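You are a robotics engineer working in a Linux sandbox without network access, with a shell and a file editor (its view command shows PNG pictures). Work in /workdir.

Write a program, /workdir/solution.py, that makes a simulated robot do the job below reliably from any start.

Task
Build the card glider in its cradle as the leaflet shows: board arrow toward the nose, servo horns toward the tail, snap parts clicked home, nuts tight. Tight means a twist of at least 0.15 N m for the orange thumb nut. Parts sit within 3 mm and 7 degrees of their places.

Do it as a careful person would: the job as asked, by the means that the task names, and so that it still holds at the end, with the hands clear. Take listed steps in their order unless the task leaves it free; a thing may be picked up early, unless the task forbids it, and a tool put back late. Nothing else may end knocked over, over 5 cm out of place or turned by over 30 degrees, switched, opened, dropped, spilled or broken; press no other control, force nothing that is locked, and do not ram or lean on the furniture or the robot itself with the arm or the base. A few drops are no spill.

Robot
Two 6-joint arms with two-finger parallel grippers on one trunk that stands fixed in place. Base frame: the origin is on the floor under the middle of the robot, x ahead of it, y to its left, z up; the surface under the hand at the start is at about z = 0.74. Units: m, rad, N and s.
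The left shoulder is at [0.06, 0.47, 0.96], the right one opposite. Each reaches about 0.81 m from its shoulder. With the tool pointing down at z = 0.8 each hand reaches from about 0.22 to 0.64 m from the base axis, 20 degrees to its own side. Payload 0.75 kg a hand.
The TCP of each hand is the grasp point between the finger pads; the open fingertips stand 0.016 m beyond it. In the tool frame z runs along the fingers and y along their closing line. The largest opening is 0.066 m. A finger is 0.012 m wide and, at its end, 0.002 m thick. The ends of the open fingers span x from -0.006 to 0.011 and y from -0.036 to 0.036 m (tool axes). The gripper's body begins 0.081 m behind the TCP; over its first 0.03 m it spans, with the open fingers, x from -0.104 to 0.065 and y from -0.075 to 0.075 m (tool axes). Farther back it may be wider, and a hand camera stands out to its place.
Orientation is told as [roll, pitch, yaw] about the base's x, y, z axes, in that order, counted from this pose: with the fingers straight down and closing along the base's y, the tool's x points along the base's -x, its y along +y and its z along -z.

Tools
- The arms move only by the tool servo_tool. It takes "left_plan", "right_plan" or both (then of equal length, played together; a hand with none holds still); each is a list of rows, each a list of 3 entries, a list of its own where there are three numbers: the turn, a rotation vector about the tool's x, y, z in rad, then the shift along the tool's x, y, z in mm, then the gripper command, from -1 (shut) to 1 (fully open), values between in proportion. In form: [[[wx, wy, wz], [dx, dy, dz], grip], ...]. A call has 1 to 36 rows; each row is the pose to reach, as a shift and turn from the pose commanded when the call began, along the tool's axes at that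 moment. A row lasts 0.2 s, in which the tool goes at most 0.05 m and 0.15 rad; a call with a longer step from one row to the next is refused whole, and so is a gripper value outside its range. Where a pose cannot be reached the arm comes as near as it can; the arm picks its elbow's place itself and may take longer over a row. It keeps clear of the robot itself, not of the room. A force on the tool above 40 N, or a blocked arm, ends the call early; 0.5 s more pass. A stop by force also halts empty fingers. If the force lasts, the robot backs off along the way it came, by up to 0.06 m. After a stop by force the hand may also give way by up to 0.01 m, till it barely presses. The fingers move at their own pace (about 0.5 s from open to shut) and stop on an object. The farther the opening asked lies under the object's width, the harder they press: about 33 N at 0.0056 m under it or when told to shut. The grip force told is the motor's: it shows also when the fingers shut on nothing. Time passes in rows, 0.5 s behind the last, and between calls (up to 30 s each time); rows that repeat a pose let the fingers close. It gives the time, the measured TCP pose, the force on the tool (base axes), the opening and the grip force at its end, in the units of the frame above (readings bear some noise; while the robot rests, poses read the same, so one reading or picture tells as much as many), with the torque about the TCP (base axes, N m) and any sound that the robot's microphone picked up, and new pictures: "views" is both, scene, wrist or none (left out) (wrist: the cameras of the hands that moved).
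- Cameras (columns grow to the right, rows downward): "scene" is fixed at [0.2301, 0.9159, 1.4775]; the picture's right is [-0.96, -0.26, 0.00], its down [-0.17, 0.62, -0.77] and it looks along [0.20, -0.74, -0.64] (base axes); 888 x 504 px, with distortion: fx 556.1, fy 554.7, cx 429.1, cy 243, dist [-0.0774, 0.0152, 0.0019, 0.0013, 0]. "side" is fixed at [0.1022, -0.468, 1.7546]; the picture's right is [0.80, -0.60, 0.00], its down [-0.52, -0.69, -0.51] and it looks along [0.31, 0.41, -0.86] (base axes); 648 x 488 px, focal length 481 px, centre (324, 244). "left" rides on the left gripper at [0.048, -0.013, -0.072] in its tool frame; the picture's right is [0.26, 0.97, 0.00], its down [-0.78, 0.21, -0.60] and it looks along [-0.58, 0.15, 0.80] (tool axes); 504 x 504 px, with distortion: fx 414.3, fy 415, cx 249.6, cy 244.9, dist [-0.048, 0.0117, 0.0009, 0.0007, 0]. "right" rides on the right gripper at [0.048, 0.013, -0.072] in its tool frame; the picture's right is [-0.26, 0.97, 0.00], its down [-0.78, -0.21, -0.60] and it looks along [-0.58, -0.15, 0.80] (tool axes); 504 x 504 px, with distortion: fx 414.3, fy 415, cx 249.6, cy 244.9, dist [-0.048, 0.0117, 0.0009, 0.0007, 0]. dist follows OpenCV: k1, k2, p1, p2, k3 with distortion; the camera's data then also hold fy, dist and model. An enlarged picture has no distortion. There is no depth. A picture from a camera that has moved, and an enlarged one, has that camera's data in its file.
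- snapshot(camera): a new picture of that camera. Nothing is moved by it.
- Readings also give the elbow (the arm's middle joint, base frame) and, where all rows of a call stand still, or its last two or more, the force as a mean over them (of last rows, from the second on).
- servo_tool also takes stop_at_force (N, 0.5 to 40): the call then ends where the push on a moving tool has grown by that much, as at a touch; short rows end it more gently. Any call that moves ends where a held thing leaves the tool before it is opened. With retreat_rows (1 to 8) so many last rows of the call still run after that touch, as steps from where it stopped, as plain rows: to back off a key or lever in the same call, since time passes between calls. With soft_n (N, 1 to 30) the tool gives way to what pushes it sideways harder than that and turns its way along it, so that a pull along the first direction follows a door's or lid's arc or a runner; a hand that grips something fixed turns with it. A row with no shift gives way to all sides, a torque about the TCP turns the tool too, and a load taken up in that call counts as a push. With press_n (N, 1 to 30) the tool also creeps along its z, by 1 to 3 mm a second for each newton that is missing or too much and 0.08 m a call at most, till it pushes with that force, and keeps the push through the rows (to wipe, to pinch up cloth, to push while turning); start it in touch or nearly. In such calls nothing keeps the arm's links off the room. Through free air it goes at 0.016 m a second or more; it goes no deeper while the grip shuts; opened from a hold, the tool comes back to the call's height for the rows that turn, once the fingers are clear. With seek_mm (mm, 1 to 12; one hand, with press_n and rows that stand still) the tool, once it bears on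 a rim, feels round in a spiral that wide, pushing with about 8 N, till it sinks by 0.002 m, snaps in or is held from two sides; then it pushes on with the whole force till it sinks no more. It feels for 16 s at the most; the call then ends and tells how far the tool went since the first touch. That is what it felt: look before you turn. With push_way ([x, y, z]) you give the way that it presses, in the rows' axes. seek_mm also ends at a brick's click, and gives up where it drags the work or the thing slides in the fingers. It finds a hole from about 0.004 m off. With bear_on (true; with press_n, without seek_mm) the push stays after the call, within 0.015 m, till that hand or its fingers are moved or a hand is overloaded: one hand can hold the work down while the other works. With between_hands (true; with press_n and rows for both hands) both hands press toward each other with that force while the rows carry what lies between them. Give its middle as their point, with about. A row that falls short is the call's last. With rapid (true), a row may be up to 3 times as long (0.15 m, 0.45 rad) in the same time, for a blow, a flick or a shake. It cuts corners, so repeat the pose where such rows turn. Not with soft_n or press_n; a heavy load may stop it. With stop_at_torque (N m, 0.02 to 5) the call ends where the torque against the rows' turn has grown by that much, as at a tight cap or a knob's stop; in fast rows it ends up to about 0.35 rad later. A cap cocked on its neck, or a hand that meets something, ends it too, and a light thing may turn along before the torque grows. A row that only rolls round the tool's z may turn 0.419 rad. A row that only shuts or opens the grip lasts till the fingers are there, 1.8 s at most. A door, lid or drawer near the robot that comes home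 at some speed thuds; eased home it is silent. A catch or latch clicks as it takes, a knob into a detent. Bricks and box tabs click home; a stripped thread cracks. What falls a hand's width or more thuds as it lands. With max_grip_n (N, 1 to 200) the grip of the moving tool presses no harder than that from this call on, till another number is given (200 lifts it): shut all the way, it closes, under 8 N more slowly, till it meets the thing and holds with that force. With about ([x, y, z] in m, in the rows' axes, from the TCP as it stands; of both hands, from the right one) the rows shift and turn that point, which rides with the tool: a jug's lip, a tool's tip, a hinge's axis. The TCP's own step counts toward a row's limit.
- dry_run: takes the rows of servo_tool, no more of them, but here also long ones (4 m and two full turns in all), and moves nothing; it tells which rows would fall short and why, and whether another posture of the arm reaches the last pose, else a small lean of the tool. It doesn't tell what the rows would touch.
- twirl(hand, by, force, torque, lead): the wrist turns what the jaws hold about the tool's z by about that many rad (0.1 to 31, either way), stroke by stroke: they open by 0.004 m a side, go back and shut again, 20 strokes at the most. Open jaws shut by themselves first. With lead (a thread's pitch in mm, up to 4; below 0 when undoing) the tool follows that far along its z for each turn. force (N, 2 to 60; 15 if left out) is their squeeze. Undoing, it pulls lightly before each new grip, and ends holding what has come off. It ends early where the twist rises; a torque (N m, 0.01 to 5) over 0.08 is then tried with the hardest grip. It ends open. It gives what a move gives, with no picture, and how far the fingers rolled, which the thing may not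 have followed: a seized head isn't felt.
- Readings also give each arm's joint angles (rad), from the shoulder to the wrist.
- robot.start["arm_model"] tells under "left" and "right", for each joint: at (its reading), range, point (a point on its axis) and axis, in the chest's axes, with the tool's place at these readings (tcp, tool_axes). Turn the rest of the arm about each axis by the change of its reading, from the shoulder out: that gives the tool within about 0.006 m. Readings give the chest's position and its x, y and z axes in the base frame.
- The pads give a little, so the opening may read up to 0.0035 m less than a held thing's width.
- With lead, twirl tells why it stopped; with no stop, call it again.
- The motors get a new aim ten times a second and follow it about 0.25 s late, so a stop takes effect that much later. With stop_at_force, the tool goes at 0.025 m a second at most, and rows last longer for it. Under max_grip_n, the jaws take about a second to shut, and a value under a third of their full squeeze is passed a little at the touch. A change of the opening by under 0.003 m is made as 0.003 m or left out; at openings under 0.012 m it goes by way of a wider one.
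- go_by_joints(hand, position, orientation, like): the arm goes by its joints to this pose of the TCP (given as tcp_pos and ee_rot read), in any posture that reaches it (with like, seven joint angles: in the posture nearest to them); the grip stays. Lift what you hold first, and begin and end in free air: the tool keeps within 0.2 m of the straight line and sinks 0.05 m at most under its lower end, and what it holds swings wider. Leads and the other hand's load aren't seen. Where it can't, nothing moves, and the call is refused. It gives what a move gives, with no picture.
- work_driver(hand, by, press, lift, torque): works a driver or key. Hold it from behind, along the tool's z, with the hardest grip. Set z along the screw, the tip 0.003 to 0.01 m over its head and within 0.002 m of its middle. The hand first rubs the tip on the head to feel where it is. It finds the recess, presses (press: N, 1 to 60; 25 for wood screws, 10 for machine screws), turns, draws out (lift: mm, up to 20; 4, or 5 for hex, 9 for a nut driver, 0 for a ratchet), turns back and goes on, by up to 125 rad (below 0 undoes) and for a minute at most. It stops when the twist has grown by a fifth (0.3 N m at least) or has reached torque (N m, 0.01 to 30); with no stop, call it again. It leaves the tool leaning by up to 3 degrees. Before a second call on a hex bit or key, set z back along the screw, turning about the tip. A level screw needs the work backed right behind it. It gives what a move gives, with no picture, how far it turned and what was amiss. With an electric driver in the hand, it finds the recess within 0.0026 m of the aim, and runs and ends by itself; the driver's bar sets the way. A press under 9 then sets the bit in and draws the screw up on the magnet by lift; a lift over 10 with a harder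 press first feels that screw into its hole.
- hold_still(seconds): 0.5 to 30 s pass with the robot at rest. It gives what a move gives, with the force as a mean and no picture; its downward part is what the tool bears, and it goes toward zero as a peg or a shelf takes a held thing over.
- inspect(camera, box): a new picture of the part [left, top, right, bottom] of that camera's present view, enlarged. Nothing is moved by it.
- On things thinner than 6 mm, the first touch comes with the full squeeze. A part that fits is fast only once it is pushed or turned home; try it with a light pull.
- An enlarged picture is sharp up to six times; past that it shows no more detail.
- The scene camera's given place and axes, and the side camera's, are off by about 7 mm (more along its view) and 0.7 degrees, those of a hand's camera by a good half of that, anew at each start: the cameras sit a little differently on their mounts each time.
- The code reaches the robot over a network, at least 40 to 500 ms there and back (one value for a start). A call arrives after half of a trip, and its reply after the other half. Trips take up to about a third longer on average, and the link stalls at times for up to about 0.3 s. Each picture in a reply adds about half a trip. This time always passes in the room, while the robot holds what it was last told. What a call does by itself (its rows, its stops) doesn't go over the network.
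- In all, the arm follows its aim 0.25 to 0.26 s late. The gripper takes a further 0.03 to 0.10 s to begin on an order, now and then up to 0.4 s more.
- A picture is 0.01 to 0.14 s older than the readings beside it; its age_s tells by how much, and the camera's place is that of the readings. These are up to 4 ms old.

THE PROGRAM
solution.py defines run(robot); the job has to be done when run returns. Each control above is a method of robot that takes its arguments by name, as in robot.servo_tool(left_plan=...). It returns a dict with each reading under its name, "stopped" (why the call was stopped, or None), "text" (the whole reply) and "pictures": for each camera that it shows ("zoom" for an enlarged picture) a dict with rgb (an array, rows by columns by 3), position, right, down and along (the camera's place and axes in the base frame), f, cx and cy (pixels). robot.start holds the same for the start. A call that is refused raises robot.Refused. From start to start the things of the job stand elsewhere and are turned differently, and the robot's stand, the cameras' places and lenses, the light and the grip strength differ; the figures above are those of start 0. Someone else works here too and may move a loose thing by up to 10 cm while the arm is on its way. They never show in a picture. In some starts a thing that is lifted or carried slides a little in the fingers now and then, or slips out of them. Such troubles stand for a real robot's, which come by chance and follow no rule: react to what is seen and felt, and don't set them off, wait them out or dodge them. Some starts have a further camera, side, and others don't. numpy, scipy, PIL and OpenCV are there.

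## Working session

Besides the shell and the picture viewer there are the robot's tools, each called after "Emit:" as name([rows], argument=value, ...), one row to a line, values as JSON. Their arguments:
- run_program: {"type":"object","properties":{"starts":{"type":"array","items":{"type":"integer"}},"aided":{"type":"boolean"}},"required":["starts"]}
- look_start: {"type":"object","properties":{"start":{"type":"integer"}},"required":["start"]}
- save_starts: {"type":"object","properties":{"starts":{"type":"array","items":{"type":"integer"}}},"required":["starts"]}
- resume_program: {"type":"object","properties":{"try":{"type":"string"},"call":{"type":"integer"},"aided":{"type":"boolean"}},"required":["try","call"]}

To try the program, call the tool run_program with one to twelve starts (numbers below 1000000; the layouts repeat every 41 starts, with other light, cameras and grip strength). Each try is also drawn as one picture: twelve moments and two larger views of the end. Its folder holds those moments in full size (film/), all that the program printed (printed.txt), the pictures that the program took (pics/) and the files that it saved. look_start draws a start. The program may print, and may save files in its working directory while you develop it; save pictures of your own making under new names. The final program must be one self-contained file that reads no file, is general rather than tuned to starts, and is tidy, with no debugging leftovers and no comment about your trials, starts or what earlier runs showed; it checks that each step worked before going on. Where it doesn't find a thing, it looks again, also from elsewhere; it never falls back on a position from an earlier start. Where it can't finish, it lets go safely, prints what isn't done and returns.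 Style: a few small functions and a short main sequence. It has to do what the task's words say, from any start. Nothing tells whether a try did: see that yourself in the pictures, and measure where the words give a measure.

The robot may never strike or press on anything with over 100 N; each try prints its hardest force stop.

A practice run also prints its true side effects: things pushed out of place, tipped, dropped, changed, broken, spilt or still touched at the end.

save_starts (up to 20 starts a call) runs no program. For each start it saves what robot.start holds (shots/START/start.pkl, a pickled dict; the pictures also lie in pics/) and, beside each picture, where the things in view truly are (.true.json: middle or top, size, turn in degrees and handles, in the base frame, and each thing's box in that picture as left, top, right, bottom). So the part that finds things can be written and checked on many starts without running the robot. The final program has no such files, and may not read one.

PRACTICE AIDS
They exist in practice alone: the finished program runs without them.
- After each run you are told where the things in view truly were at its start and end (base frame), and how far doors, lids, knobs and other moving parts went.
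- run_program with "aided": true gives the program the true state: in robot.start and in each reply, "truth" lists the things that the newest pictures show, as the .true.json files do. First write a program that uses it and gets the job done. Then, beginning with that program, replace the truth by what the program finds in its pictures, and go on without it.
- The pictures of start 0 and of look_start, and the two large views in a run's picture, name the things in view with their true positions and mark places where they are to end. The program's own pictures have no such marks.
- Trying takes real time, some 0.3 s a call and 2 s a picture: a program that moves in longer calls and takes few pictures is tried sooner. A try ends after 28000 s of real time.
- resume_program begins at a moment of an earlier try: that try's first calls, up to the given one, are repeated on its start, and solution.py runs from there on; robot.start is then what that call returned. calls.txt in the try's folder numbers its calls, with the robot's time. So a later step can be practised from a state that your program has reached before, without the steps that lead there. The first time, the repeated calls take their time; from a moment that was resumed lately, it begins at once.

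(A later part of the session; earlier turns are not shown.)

Emit:
run_program(starts=[7,2,12,14,15,16,17,18,19,20,21,22], aided=true)

```text
start 7: the program ran to its end; ended at 1636 s after 506 calls; force stops 6, the hardest at 40 N; side effects: none; picture: runs/026_start7/film.png
truly, at the start (base frame, m): glider battery middle [0.695, -0.307, 0.751], turned 47.0 degrees; glider receiver middle [0.622, 0.026, 0.75], turned -25.0 degrees; card tailplane middle [0.375, 0.331, 0.745], turned -16.0 degrees; glider servo middle [0.353, 0.159, 0.757], turned 53.0 degrees; glider servo middle [0.31, 0.189, 0.757], turned -84.0 degrees; glider servo middle [0.283, 0.078, 0.757], turned -11.0 degrees; glider servo middle [0.261, 0.325, 0.757], turned -92.0 degrees; left card wing middle [0.457, -0.188, 0.745], turned -104.0 degrees; right card wing middle [0.308, -0.118, 0.745], turned -173.0 degrees; glider control board middle [0.638, 0.171, 0.745], turned 178.0 degrees; glider tail boom middle [0.455, 0.494, 0.762], turned -91.0 degrees; card tail fin middle [0.538, 0.309, 0.75], turned -75.0 degrees; glider nose middle [0.606, -0.059, 0.752], turned 136.0 degrees; clear glider hatch middle [0.591, 0.53, 0.751], turned -66.0 degrees; orange thumb nut middle [0.472, -0.359, 0.749], turned -111.0 degrees; orange thumb nut middle [0.352, -0.011, 0.749], turned 152.0 degrees
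truly, at the end (base frame, m): glider battery middle [0.695, -0.307, 0.751], turned 47.0 degrees; glider receiver middle [0.641, 0.015, 0.75], turned -82.0 degrees; card tailplane middle [0.375, 0.331, 0.745], turned -16.0 degrees; glider servo middle [0.353, 0.159, 0.757], turned 53.0 degrees; glider servo middle [0.31, 0.189, 0.757], turned -84.0 degrees; glider servo middle [0.283, 0.078, 0.757], turned -11.0 degrees; glider servo middle [0.261, 0.325, 0.757], turned -92.0 degrees; left card wing middle [0.457, -0.188, 0.745], turned -104.0 degrees; right card wing middle [0.308, -0.118, 0.745], turned -173.0 degrees; glider control board middle [0.46, 0.064, 0.779], turned -89.0 degrees; glider tail boom middle [0.455, 0.494, 0.762], turned -91.0 degrees; card tail fin middle [0.538, 0.309, 0.75], turned -75.0 degrees; glider nose middle [0.605, -0.061, 0.752], turned 136.0 degrees; clear glider hatch middle [0.591, 0.53, 0.751], turned -66.0 degrees; orange thumb nut middle [0.472, -0.359, 0.749], turned -111.0 degrees; orange thumb nut middle [0.352, -0.011, 0.749], turned 152.0 degrees
Stopped: the right arm was stopped on its way.
Not done: receiver, battery, boom, servo, servo, servo, servo, tailplane, fin, left wing, right wing, nut, nut, hatch, nose

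start 2: the program ran to its end; ended at 2264 s after 1061 calls; force stops 0; side effects: none; picture: runs/026_start2/film.png
truly, at the start (base frame, m): glider battery middle [0.398, -0.39, 0.751], turned 166.0 degrees; glider receiver middle [0.485, 0.13, 0.75], turned -141.0 degrees; card tailplane middle [0.336, 0.382, 0.745], turned 167.0 degrees; glider servo middle [0.234, 0.334, 0.757], turned 17.0 degrees; glider servo middle [0.541, 0.207, 0.757], turned 13.0 degrees; glider servo middle [0.278, 0.189, 0.757], turned -92.0 degrees; glider servo middle [0.287, 0.031, 0.757], turned 70.0 degrees; left card wing middle [0.585, -0.255, 0.745], turned -84.0 degrees; right card wing middle [0.308, -0.22, 0.745], turned -42.0 degrees; glider control board middle [0.585, 0.073, 0.745], turned 81.0 degrees; glider tail boom middle [0.412, 0.35, 0.762], turned -90.0 degrees; card tail fin middle [0.334, 0.132, 0.75], turned 161.0 degrees; glider nose middle [0.499, -0.373, 0.752], turned -55.0 degrees; clear glider hatch middle [0.619, 0.437, 0.751], turned -138.0 degrees; orange thumb nut middle [0.272, -0.105, 0.749], turned -3.0 degrees; orange thumb nut middle [0.332, -0.352, 0.749], turned 28.0 degrees
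truly, at the end (base frame, m): glider battery middle [0.41, -0.088, 0.776], turned 90.0 degrees; glider receiver middle [0.41, 0.014, 0.775], turned 90.0 degrees; card tailplane middle [0.41, 0.194, 0.797], turned -90.0 degrees; glider servo middle [0.41, 0.142, 0.791], turned -90.0 degrees; glider servo middle [0.467, 0.006, 0.791], turned -90.0 degrees; glider servo middle [0.41, 0.098, 0.791], turned -90.0 degrees; glider servo middle [0.353, 0.006, 0.79], turned -90.0 degrees; left card wing middle [0.523, -0.053, 0.789], turned -89.0 degrees; right card wing middle [0.297, -0.054, 0.789], turned -90.0 degrees; glider control board middle [0.41, -0.036, 0.779], turned -89.0 degrees; glider tail boom middle [0.41, 0.13, 0.792], turned -90.0 degrees; card tail fin middle [0.41, 0.192, 0.838], turned -91.0 degrees; glider nose middle [0.41, -0.156, 0.782], turned -90.0 degrees; clear glider hatch middle [0.41, -0.04, 0.8], turned 90.0 degrees; orange thumb nut middle [0.352, -0.073, 0.803], turned -15.0 degrees; orange thumb nut middle [0.468, -0.073, 0.803], turned 154.0 degrees
The glider is built.

start 12: the program ran to its end; ended at 2995 s after 1414 calls; force stops 0; side effects: none; picture: runs/026_start12/film.png
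truly, at the start (base frame, m): glider battery middle [0.451, -0.354, 0.751], turned 75.0 degrees; glider receiver middle [0.571, 0.016, 0.75], turned -89.0 degrees; card tailplane middle [0.47, 0.406, 0.745], turned -131.0 degrees; glider servo middle [0.327, 0.317, 0.757], turned 121.0 degrees; glider servo middle [0.482, 0.279, 0.757], turned 17.0 degrees; glider servo middle [0.313, 0.041, 0.757], turned -66.0 degrees; glider servo middle [0.349, -0.11, 0.757], turned -13.0 degrees; left card wing middle [0.715, -0.321, 0.745], turned -4.0 degrees; right card wing middle [0.326, -0.223, 0.745], turned 167.0 degrees; glider control board middle [0.556, 0.162, 0.745], turned -125.0 degrees; glider tail boom middle [0.641, 0.116, 0.754], turned -87.0 degrees; card tail fin middle [0.309, 0.135, 0.746], turned -53.0 degrees; glider nose middle [0.626, -0.174, 0.752], turned -100.0 degrees; clear glider hatch middle [0.664, 0.317, 0.751], turned -9.0 degrees; orange thumb nut middle [0.334, -0.357, 0.749], turned 101.0 degrees; orange thumb nut middle [0.565, -0.465, 0.749], turned 127.0 degrees
truly, at the end (base frame, m): glider battery middle [0.46, -0.087, 0.776], turned 90.0 degrees; glider receiver middle [0.46, 0.015, 0.775], turned 90.0 degrees; card tailplane middle [0.461, 0.194, 0.797], turned -90.0 degrees; glider servo middle [0.46, 0.098, 0.791], turned -90.0 degrees; glider servo middle [0.403, 0.007, 0.791], turned -90.0 degrees; glider servo middle [0.517, 0.006, 0.79], turned -90.0 degrees; glider servo middle [0.461, 0.142, 0.791], turned -90.0 degrees; left card wing middle [0.573, -0.054, 0.789], turned -89.0 degrees; right card wing middle [0.347, -0.053, 0.789], turned -90.0 degrees; glider control board middle [0.46, -0.036, 0.779], turned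 -91.0 degrees; glider tail boom middle [0.461, 0.131, 0.792], turned -90.0 degrees; card tail fin middle [0.461, 0.192, 0.838], turned -90.0 degrees; glider nose middle [0.459, -0.155, 0.782], turned -90.0 degrees; clear glider hatch middle [0.46, -0.04, 0.8], turned -90.0 degrees; orange thumb nut middle [0.518, -0.073, 0.803], turned -100.0 degrees; orange thumb nut middle [0.402, -0.073, 0.803], turned -101.0 degrees
The glider is built.

start 14: the program ran to its end; ended at 3509 s after 1784 calls; force stops 0; side effects: none; picture: runs/026_start14/film.png
truly, at the start (base frame, m): glider battery middle [0.542, -0.376, 0.751], turned 14.0 degrees; glider receiver middle [0.377, 0.004, 0.75], turned 64.0 degrees; card tailplane middle [0.318, 0.498, 0.745], turned -170.0 degrees; glider servo middle [0.312, 0.324, 0.757], turned 91.0 degrees; glider servo middle [0.314, 0.215, 0.757], turned 169.0 degrees; glider servo middle [0.59, 0.15, 0.757], turned -44.0 degrees; glider servo middle [0.323, 0.266, 0.757], turned -116.0 degrees; left card wing middle [0.565, -0.076, 0.745], turned -77.0 degrees; right card wing middle [0.356, -0.366, 0.745], turned 111.0 degrees; glider control board middle [0.32, 0.132, 0.745], turned 25.0 degrees; glider tail boom middle [0.685, 0.443, 0.754], turned 109.0 degrees; card tail fin middle [0.503, 0.441, 0.746], turned 178.0 degrees; glider nose middle [0.595, -0.275, 0.752], turned 107.0 degrees; clear glider hatch middle [0.506, 0.59, 0.751], turned -132.0 degrees; orange thumb nut middle [0.383, -0.09, 0.749], turned -73.0 degrees; orange thumb nut middle [0.392, -0.147, 0.749], turned -19.0 degrees
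truly, at the end (base frame, m): glider battery middle [0.461, 0.012, 0.776], turned -90.0 degrees; glider receiver middle [0.461, 0.114, 0.775], turned 90.0 degrees; card tailplane middle [0.461, 0.293, 0.797], turned -91.0 degrees; glider servo middle [0.518, 0.105, 0.791], turned -90.0 degrees; glider servo middle [0.404, 0.106, 0.79], turned -90.0 degrees; glider servo middle [0.461, 0.242, 0.791], turned -90.0 degrees; glider servo middle [0.461, 0.198, 0.791], turned -90.0 degrees; left card wing middle [0.573, 0.046, 0.789], turned -90.0 degrees; right card wing middle [0.348, 0.045, 0.789], turned -89.0 degrees; glider control board middle [0.46, 0.063, 0.779], turned -90.0 degrees; glider tail boom middle [0.46, 0.23, 0.792], turned -90.0 degrees; card tail fin middle [0.46, 0.291, 0.838], turned -90.0 degrees; glider nose middle [0.46, -0.056, 0.782], turned -90.0 degrees; clear glider hatch middle [0.46, 0.059, 0.8], turned -90.0 degrees; orange thumb nut middle [0.518, 0.026, 0.803], turned -139.0 degrees; orange thumb nut middle [0.402, 0.026, 0.803], turned 35.0 degrees
The glider is built.

start 15: the program ran to its end; ended at 3252 s after 1569 calls; force stops 0; side effects: none; picture: runs/026_start15/film.png
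truly, at the start (base frame, m): glider battery middle [0.357, -0.405, 0.751], turned 51.0 degrees; glider receiver middle [0.621, -0.095, 0.75], turned 77.0 degrees; card tailplane middle [0.439, 0.528, 0.745], turned 8.0 degrees; glider servo middle [0.369, 0.052, 0.757], turned -90.0 degrees; glider servo middle [0.507, 0.367, 0.757], turned 91.0 degrees; glider servo middle [0.298, -0.008, 0.757], turned 97.0 degrees; glider servo middle [0.388, 0.225, 0.757], turned -18.0 degrees; left card wing middle [0.615, -0.225, 0.745], turned -176.0 degrees; right card wing middle [0.391, -0.196, 0.745], turned -80.0 degrees; glider control board middle [0.409, 0.307, 0.745], turned -63.0 degrees; glider tail boom middle [0.688, 0.353, 0.754], turned 158.0 degrees; card tail fin middle [0.308, 0.35, 0.746], turned 81.0 degrees; glider nose middle [0.348, -0.323, 0.752], turned 4.0 degrees; clear glider hatch middle [0.625, 0.493, 0.751], turned 4.0 degrees; orange thumb nut middle [0.481, -0.414, 0.749], turned -118.0 degrees; orange thumb nut middle [0.689, -0.4, 0.749], turned -152.0 degrees
truly, at the end (base frame, m): glider battery middle [0.461, -0.037, 0.776], turned -90.0 degrees; glider receiver middle [0.46, 0.064, 0.775], turned 90.0 degrees; card tailplane middle [0.46, 0.244, 0.797], turned -90.0 degrees; glider servo middle [0.46, 0.148, 0.791], turned -90.0 degrees; glider servo middle [0.517, 0.056, 0.791], turned -90.0 degrees; glider servo middle [0.46, 0.192, 0.791], turned -90.0 degrees; glider servo middle [0.403, 0.056, 0.791], turned -90.0 degrees; left card wing middle [0.573, -0.004, 0.789], turned -90.0 degrees; right card wing middle [0.348, -0.004, 0.789], turned -90.0 degrees; glider control board middle [0.46, 0.014, 0.779], turned -89.0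 degrees; glider tail boom middle [0.46, 0.181, 0.792], turned -90.0 degrees; card tail fin middle [0.46, 0.242, 0.838], turned -90.0 degrees; glider nose middle [0.46, -0.105, 0.782], turned -90.0 degrees; clear glider hatch middle [0.46, 0.01, 0.8], turned -90.0 degrees; orange thumb nut middle [0.518, -0.023, 0.803], turned 73.0 degrees; orange thumb nut middle [0.402, -0.023, 0.803], turned -139.0 degrees
The glider is built.

start 16: the program ran to its end; ended at 2952 s after 1264 calls; force stops 0; side effects: none; picture: runs/026_start16/film.png
truly, at the start (base frame, m): glider battery middle [0.382, -0.416, 0.751], turned -118.0 degrees; glider receiver middle [0.23, 0.018, 0.75], turned -36.0 degrees; card tailplane middle [0.3, 0.312, 0.745], turned -16.0 degrees; glider servo middle [0.327, 0.184, 0.757], turned 90.0 degrees; glider servo middle [0.225, 0.256, 0.757], turned -81.0 degrees; glider servo middle [0.263, 0.087, 0.757], turned -178.0 degrees; glider servo middle [0.292, -0.093, 0.757], turned -176.0 degrees; left card wing middle [0.56, -0.222, 0.745], turned -174.0 degrees; right card wing middle [0.313, -0.216, 0.745], turned -126.0 degrees; glider control board middle [0.516, 0.097, 0.745], turned -169.0 degrees; glider tail boom middle [0.454, 0.437, 0.762], turned -70.0 degrees; card tail fin middle [0.305, 0.458, 0.746], turned 14.0 degrees; glider nose middle [0.496, -0.405, 0.752], turned 41.0 degrees; clear glider hatch middle [0.608, 0.446, 0.751], turned 140.0 degrees; orange thumb nut middle [0.461, -0.237, 0.749], turned 129.0 degrees; orange thumb nut middle [0.302, -0.048, 0.749], turned 130.0 degrees
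truly, at the end (base frame, m): glider battery middle [0.41, -0.038, 0.776], turned 90.0 degrees; glider receiver middle [0.411, 0.064, 0.775], turned 90.0 degrees; card tailplane middle [0.41, 0.244, 0.797], turned -89.0 degrees; glider servo middle [0.468, 0.056, 0.79], turned -90.0 degrees; glider servo middle [0.411, 0.148, 0.791], turned -90.0 degrees; glider servo middle [0.354, 0.056, 0.791], turned -90.0 degrees; glider servo middle [0.41, 0.192, 0.791], turned -90.0 degrees; left card wing middle [0.523, -0.004, 0.789], turned -90.0 degrees; right card wing middle [0.297, -0.004, 0.789], turned -90.0 degrees; glider control board middle [0.41, 0.014, 0.779], turned -90.0 degrees; glider tail boom middle [0.411, 0.18, 0.792], turned -90.0 degrees; card tail fin middle [0.41, 0.242, 0.838], turned -89.0 degrees; glider nose middle [0.409, -0.105, 0.782], turned -91.0 degrees; clear glider hatch middle [0.41, 0.01, 0.8], turned 90.0 degrees; orange thumb nut middle [0.468, -0.023, 0.803], turned 19.0 degrees; orange thumb nut middle [0.352, -0.023, 0.803], turned -38.0 degrees
The glider is built.

start 17: the program ran to its end; ended at 2688 s after 1244 calls; force stops 0; side effects: none; picture: runs/026_start17/film.png
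truly, at the start (base frame, m): glider battery middle [0.364, -0.426, 0.751], turned -156.0 degrees; glider receiver middle [0.678, 0.319, 0.75], turned -11.0 degrees; card tailplane middle [0.463, 0.376, 0.745], turned 12.0 degrees; glider servo middle [0.65, 0.242, 0.757], turned 152.0 degrees; glider servo middle [0.309, 0.075, 0.757], turned -74.0 degrees; glider servo middle [0.28, 0.182, 0.757], turned -16.0 degrees; glider servo middle [0.342, 0.014, 0.757], turned 161.0 degrees; left card wing middle [0.577, -0.155, 0.745], turned -48.0 degrees; right card wing middle [0.374, -0.26, 0.745], turned 52.0 degrees; glider control board middle [0.567, 0.138, 0.745], turned -162.0 degrees; glider tail boom middle [0.452, 0.227, 0.754], turned -4.0 degrees; card tail fin middle [0.287, 0.364, 0.746], turned -16.0 degrees; glider nose middle [0.636, -0.332, 0.752], turned -19.0 degrees; clear glider hatch middle [0.648, 0.465, 0.751], turned 56.0 degrees; orange thumb nut middle [0.43, -0.431, 0.749], turned -70.0 degrees; orange thumb nut middle [0.341, -0.136, 0.749], turned -160.0 degrees
truly, at the end (base frame, m): glider battery middle [0.46, -0.088, 0.776], turned 90.0 degrees; glider receiver middle [0.46, 0.014, 0.775], turned -90.0 degrees; card tailplane middle [0.46, 0.194, 0.797], turned -90.0 degrees; glider servo middle [0.46, 0.142, 0.791], turned -90.0 degrees; glider servo middle [0.402, 0.005, 0.791], turned -90.0 degrees; glider servo middle [0.459, 0.097, 0.791], turned -90.0 degrees; glider servo middle [0.516, 0.005, 0.791], turned -90.0 degrees; left card wing middle [0.572, -0.056, 0.789], turned -90.0 degrees; right card wing middle [0.346, -0.054, 0.789], turned -91.0 degrees; glider control board middle [0.46, -0.037, 0.779], turned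 -89.0 degrees; glider tail boom middle [0.46, 0.13, 0.792], turned -90.0 degrees; card tail fin middle [0.46, 0.191, 0.838], turned -90.0 degrees; glider nose middle [0.46, -0.156, 0.782], turned -89.0 degrees; clear glider hatch middle [0.46, -0.041, 0.8], turned -90.0 degrees; orange thumb nut middle [0.518, -0.074, 0.803], turned 56.0 degrees; orange thumb nut middle [0.402, -0.073, 0.803], turned 95.0 degrees
The glider is built.

start 18: the program ran to its end; ended at 2903 s after 1330 calls; force stops 0; side effects: none; picture: runs/026_start18/film.png
truly, at the start (base frame, m): glider battery middle [0.551, -0.245, 0.751], turned 69.0 degrees; glider receiver middle [0.54, 0.355, 0.75], turned -118.0 degrees; card tailplane middle [0.266, 0.439, 0.745], turned 3.0 degrees; glider servo middle [0.333, 0.205, 0.757], turned -160.0 degrees; glider servo middle [0.539, 0.235, 0.757], turned -37.0 degrees; glider servo middle [0.289, 0.037, 0.757], turned -121.0 degrees; glider servo middle [0.248, -0.034, 0.757], turned 82.0 degrees; left card wing middle [0.481, -0.437, 0.745], turned -105.0 degrees; right card wing middle [0.277, -0.216, 0.745], turned 1.0 degrees; glider control board middle [0.54, 0.155, 0.745], turned 51.0 degrees; glider tail boom middle [0.415, 0.43, 0.762], turned -94.0 degrees; card tail fin middle [0.252, 0.212, 0.746], turned 43.0 degrees; glider nose middle [0.414, -0.223, 0.752], turned 85.0 degrees; clear glider hatch middle [0.526, 0.482, 0.751], turned -67.0 degrees; orange thumb nut middle [0.364, -0.381, 0.749], turned -16.0 degrees; orange thumb nut middle [0.514, -0.113, 0.749], turned 45.0 degrees
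truly, at the end (base frame, m): glider battery middle [0.41, -0.038, 0.776], turned 90.0 degrees; glider receiver middle [0.409, 0.064, 0.775], turned 90.0 degrees; card tailplane middle [0.408, 0.244, 0.797], turned -89.0 degrees; glider servo middle [0.466, 0.056, 0.791], turned -90.0 degrees; glider servo middle [0.352, 0.055, 0.79], turned -90.0 degrees; glider servo middle [0.409, 0.148, 0.791], turned -89.0 degrees; glider servo middle [0.408, 0.192, 0.791], turned -90.0 degrees; left card wing middle [0.522, -0.005, 0.789], turned -90.0 degrees; right card wing middle [0.297, -0.005, 0.789], turned -89.0 degrees; glider control board middle [0.41, 0.014, 0.779], turned -90.0 degrees; glider tail boom middle [0.409, 0.18, 0.792], turned -89.0 degrees; card tail fin middle [0.408, 0.242, 0.838], turned -89.0 degrees; glider nose middle [0.411, -0.106, 0.782], turned -89.0 degrees; clear glider hatch middle [0.41, 0.01, 0.8], turned 90.0 degrees; orange thumb nut middle [0.468, -0.023, 0.803], turned 117.0 degrees; orange thumb nut middle [0.352, -0.024, 0.803], turned 22.0 degrees
The glider is built.

start 19: the program ran to its end; ended at 3069 s after 1316 calls; force stops 0; side effects: none; picture: runs/026_start19/film.png
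truly, at the start (base frame, m): glider battery middle [0.292, -0.359, 0.751], turned -78.0 degrees; glider receiver middle [0.523, 0.171, 0.75], turned 32.0 degrees; card tailplane middle [0.289, 0.538, 0.745], turned 28.0 degrees; glider servo middle [0.348, 0.274, 0.757], turned -88.0 degrees; glider servo middle [0.253, 0.414, 0.757], turned -93.0 degrees; glider servo middle [0.293, 0.283, 0.757], turned 86.0 degrees; glider servo middle [0.243, 0.268, 0.757], turned 54.0 degrees; left card wing middle [0.556, -0.009, 0.745], turned 0.0 degrees; right card wing middle [0.315, -0.039, 0.745], turned 82.0 degrees; glider control board middle [0.589, 0.369, 0.745], turned -116.0 degrees; glider tail boom middle [0.48, 0.492, 0.762], turned -106.0 degrees; card tail fin middle [0.507, 0.281, 0.746], turned 45.0 degrees; glider nose middle [0.553, -0.265, 0.752], turned -26.0 degrees; clear glider hatch middle [0.601, 0.593, 0.751], turned 83.0 degrees; orange thumb nut middle [0.377, -0.186, 0.749], turned 18.0 degrees; orange thumb nut middle [0.388, -0.264, 0.749], turned -126.0 degrees
truly, at the end (base frame, m): glider battery middle [0.411, 0.063, 0.776], turned -90.0 degrees; glider receiver middle [0.411, 0.164, 0.775], turned 90.0 degrees; card tailplane middle [0.411, 0.344, 0.797], turned -90.0 degrees; glider servo middle [0.468, 0.156, 0.791], turned -90.0 degrees; glider servo middle [0.411, 0.293, 0.791], turned -90.0 degrees; glider servo middle [0.353, 0.156, 0.791], turned -90.0 degrees; glider servo middle [0.411, 0.249, 0.791], turned -90.0 degrees; left card wing middle [0.524, 0.096, 0.789], turned -91.0 degrees; right card wing middle [0.298, 0.095, 0.789], turned -89.0 degrees; glider control board middle [0.41, 0.114, 0.779], turned -90.0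 degrees; glider tail boom middle [0.411, 0.281, 0.792], turned -90.0 degrees; card tail fin middle [0.411, 0.342, 0.838], turned -90.0 degrees; glider nose middle [0.41, -0.005, 0.782], turned -90.0 degrees; clear glider hatch middle [0.41, 0.11, 0.8], turned 90.0 degrees; orange thumb nut middle [0.352, 0.077, 0.803], turned -128.0 degrees; orange thumb nut middle [0.468, 0.077, 0.803], turned -39.0 degrees
The glider is built.

start 20: the program ran to its end; ended at 2752 s after 1307 calls; force stops 0; side effects: none; picture: runs/026_start20/film.png
truly, at the start (base frame, m): glider battery middle [0.362, -0.489, 0.751], turned 142.0 degrees; glider receiver middle [0.691, 0.279, 0.75], turned 144.0 degrees; card tailplane middle [0.344, 0.303, 0.745], turned -146.0 degrees; glider servo middle [0.296, -0.129, 0.757], turned 109.0 degrees; glider servo middle [0.543, 0.144, 0.757], turned 74.0 degrees; glider servo middle [0.631, 0.074, 0.757], turned 12.0 degrees; glider servo middle [0.283, 0.113, 0.757], turned 124.0 degrees; left card wing middle [0.578, -0.248, 0.745], turned -84.0 degrees; right card wing middle [0.392, -0.256, 0.745], turned 3.0 degrees; glider control board middle [0.587, 0.222, 0.745], turned 53.0 degrees; glider tail boom middle [0.47, 0.309, 0.762], turned -86.0 degrees; card tail fin middle [0.443, 0.493, 0.746], turned 57.0 degrees; glider nose middle [0.555, -0.375, 0.752], turned -138.0 degrees; clear glider hatch middle [0.574, 0.373, 0.751], turned -101.0 degrees; orange thumb nut middle [0.398, -0.396, 0.749], turned 8.0 degrees; orange thumb nut middle [0.3, -0.216, 0.749], turned 146.0 degrees
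truly, at the end (base frame, m): glider battery middle [0.459, -0.088, 0.776], turned -91.0 degrees; glider receiver middle [0.46, 0.014, 0.775], turned 89.0 degrees; card tailplane middle [0.46, 0.194, 0.797], turned -90.0 degrees; glider servo middle [0.403, 0.006, 0.791], turned -90.0 degrees; glider servo middle [0.46, 0.098, 0.791], turned -90.0 degrees; glider servo middle [0.46, 0.142, 0.791], turned -90.0 degrees; glider servo middle [0.517, 0.005, 0.791], turned -91.0 degrees; left card wing middle [0.573, -0.055, 0.789], turned -90.0 degrees; right card wing middle [0.347, -0.053, 0.789], turned -90.0 degrees; glider control board middle [0.46, -0.036, 0.779], turned -91.0 degrees; glider tail boom middle [0.46, 0.13, 0.792], turned -90.0 degrees; card tail fin middle [0.46, 0.192, 0.838], turned -90.0 degrees; glider nose middle [0.459, -0.156, 0.782], turned -90.0 degrees; clear glider hatch middle [0.46, -0.04, 0.8], turned -90.0 degrees; orange thumb nut middle [0.402, -0.073, 0.803], turned 171.0 degrees; orange thumb nut middle [0.518, -0.074, 0.803], turned 7.0 degrees
The glider is built.

start 21: the program ran to its end; ended at 2580 s after 1147 calls; force stops 0; side effects: none; picture: runs/026_start21/film.png
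truly, at the start (base frame, m): glider battery middle [0.393, -0.18, 0.751], turned 165.0 degrees; glider receiver middle [0.53, 0.213, 0.75], turned -112.0 degrees; card tailplane middle [0.293, 0.453, 0.745], turned 90.0 degrees; glider servo middle [0.303, 0.59, 0.757], turned 53.0 degrees; glider servo middle [0.526, 0.127, 0.757], turned -160.0 degrees; glider servo middle [0.269, 0.14, 0.757], turned -35.0 degrees; glider servo middle [0.334, 0.266, 0.757], turned -138.0 degrees; left card wing middle [0.53, -0.028, 0.745], turned -167.0 degrees; right card wing middle [0.289, -0.021, 0.745], turned 163.0 degrees; glider control board middle [0.259, 0.219, 0.745], turned 5.0 degrees; glider tail boom middle [0.472, 0.506, 0.762], turned -120.0 degrees; card tail fin middle [0.253, 0.353, 0.746], turned 29.0 degrees; glider nose middle [0.446, -0.282, 0.752], turned 89.0 degrees; clear glider hatch middle [0.629, 0.484, 0.751], turned -124.0 degrees; orange thumb nut middle [0.434, -0.048, 0.749], turned -32.0 degrees; orange thumb nut middle [0.294, -0.17, 0.749], turned 26.0 degrees
truly, at the end (base frame, m): glider battery middle [0.41, 0.061, 0.776], turned 90.0 degrees; glider receiver middle [0.411, 0.163, 0.775], turned 90.0 degrees; card tailplane middle [0.411, 0.343, 0.797], turned -90.0 degrees; glider servo middle [0.353, 0.156, 0.791], turned -90.0 degrees; glider servo middle [0.411, 0.292, 0.791], turned -90.0 degrees; glider servo middle [0.411, 0.248, 0.791], turned -90.0 degrees; glider servo middle [0.467, 0.156, 0.791], turned -90.0 degrees; left card wing middle [0.523, 0.096, 0.789], turned -90.0 degrees; right card wing middle [0.297, 0.095, 0.789], turned -90.0 degrees; glider control board middle [0.41, 0.114, 0.779], turned -89.0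 degrees; glider tail boom middle [0.411, 0.28, 0.792], turned -90.0 degrees; card tail fin middle [0.411, 0.342, 0.838], turned -90.0 degrees; glider nose middle [0.409, -0.006, 0.782], turned -90.0 degrees; clear glider hatch middle [0.41, 0.11, 0.8], turned 90.0 degrees; orange thumb nut middle [0.468, 0.077, 0.803], turned -56.0 degrees; orange thumb nut middle [0.352, 0.077, 0.803], turned 140.0 degrees
The glider is built.

start 22: the program ran to its end; ended at 2941 s after 1330 calls; force stops 0; side effects: none; picture: runs/026_start22/film.png
truly, at the start (base frame, m): glider battery middle [0.425, -0.239, 0.751], turned -158.0 degrees; glider receiver middle [0.734, 0.517, 0.75], turned -56.0 degrees; card tailplane middle [0.374, 0.491, 0.745], turned -178.0 degrees; glider servo middle [0.277, 0.367, 0.757], turned 68.0 degrees; glider servo middle [0.279, 0.269, 0.757], turned -138.0 degrees; glider servo middle [0.307, 0.5, 0.757], turned 160.0 degrees; glider servo middle [0.316, 0.18, 0.757], turned 164.0 degrees; left card wing middle [0.693, -0.086, 0.745], turned -76.0 degrees; right card wing middle [0.353, -0.096, 0.745], turned -49.0 degrees; glider control board middle [0.628, 0.193, 0.745], turned 62.0 degrees; glider tail boom middle [0.531, 0.444, 0.762], turned -66.0 degrees; card tail fin middle [0.348, 0.645, 0.746], turned 106.0 degrees; glider nose middle [0.522, -0.112, 0.752], turned -108.0 degrees; clear glider hatch middle [0.625, 0.622, 0.751], turned -2.0 degrees; orange thumb nut middle [0.352, 0.228, 0.749], turned 111.0 degrees; orange thumb nut middle [0.477, 0.003, 0.749], turned 90.0 degrees
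truly, at the end (base frame, m): glider battery middle [0.459, 0.112, 0.776], turned -90.0 degrees; glider receiver middle [0.459, 0.215, 0.775], turned 90.0 degrees; card tailplane middle [0.459, 0.394, 0.797], turned -90.0 degrees; glider servo middle [0.459, 0.298, 0.791], turned -90.0 degrees; glider servo middle [0.517, 0.207, 0.791], turned -90.0 degrees; glider servo middle [0.402, 0.206, 0.79], turned -90.0 degrees; glider servo middle [0.459, 0.342, 0.791], turned -90.0 degrees; left card wing middle [0.572, 0.146, 0.789], turned -91.0 degrees; right card wing middle [0.347, 0.146, 0.789], turned -89.0 degrees; glider control board middle [0.46, 0.164, 0.779], turned -90.0 degrees; glider tail boom middle [0.459, 0.331, 0.792], turned -90.0 degrees; card tail fin middle [0.459, 0.392, 0.838], turned -90.0 degrees; glider nose middle [0.46, 0.045, 0.782], turned -90.0 degrees; clear glider hatch middle [0.46, 0.16, 0.8], turned 90.0 degrees; orange thumb nut middle [0.518, 0.127, 0.803], turned -26.0 degrees; orange thumb nut middle [0.402, 0.127, 0.803], turned 133.0 degrees
The glider is built.
```

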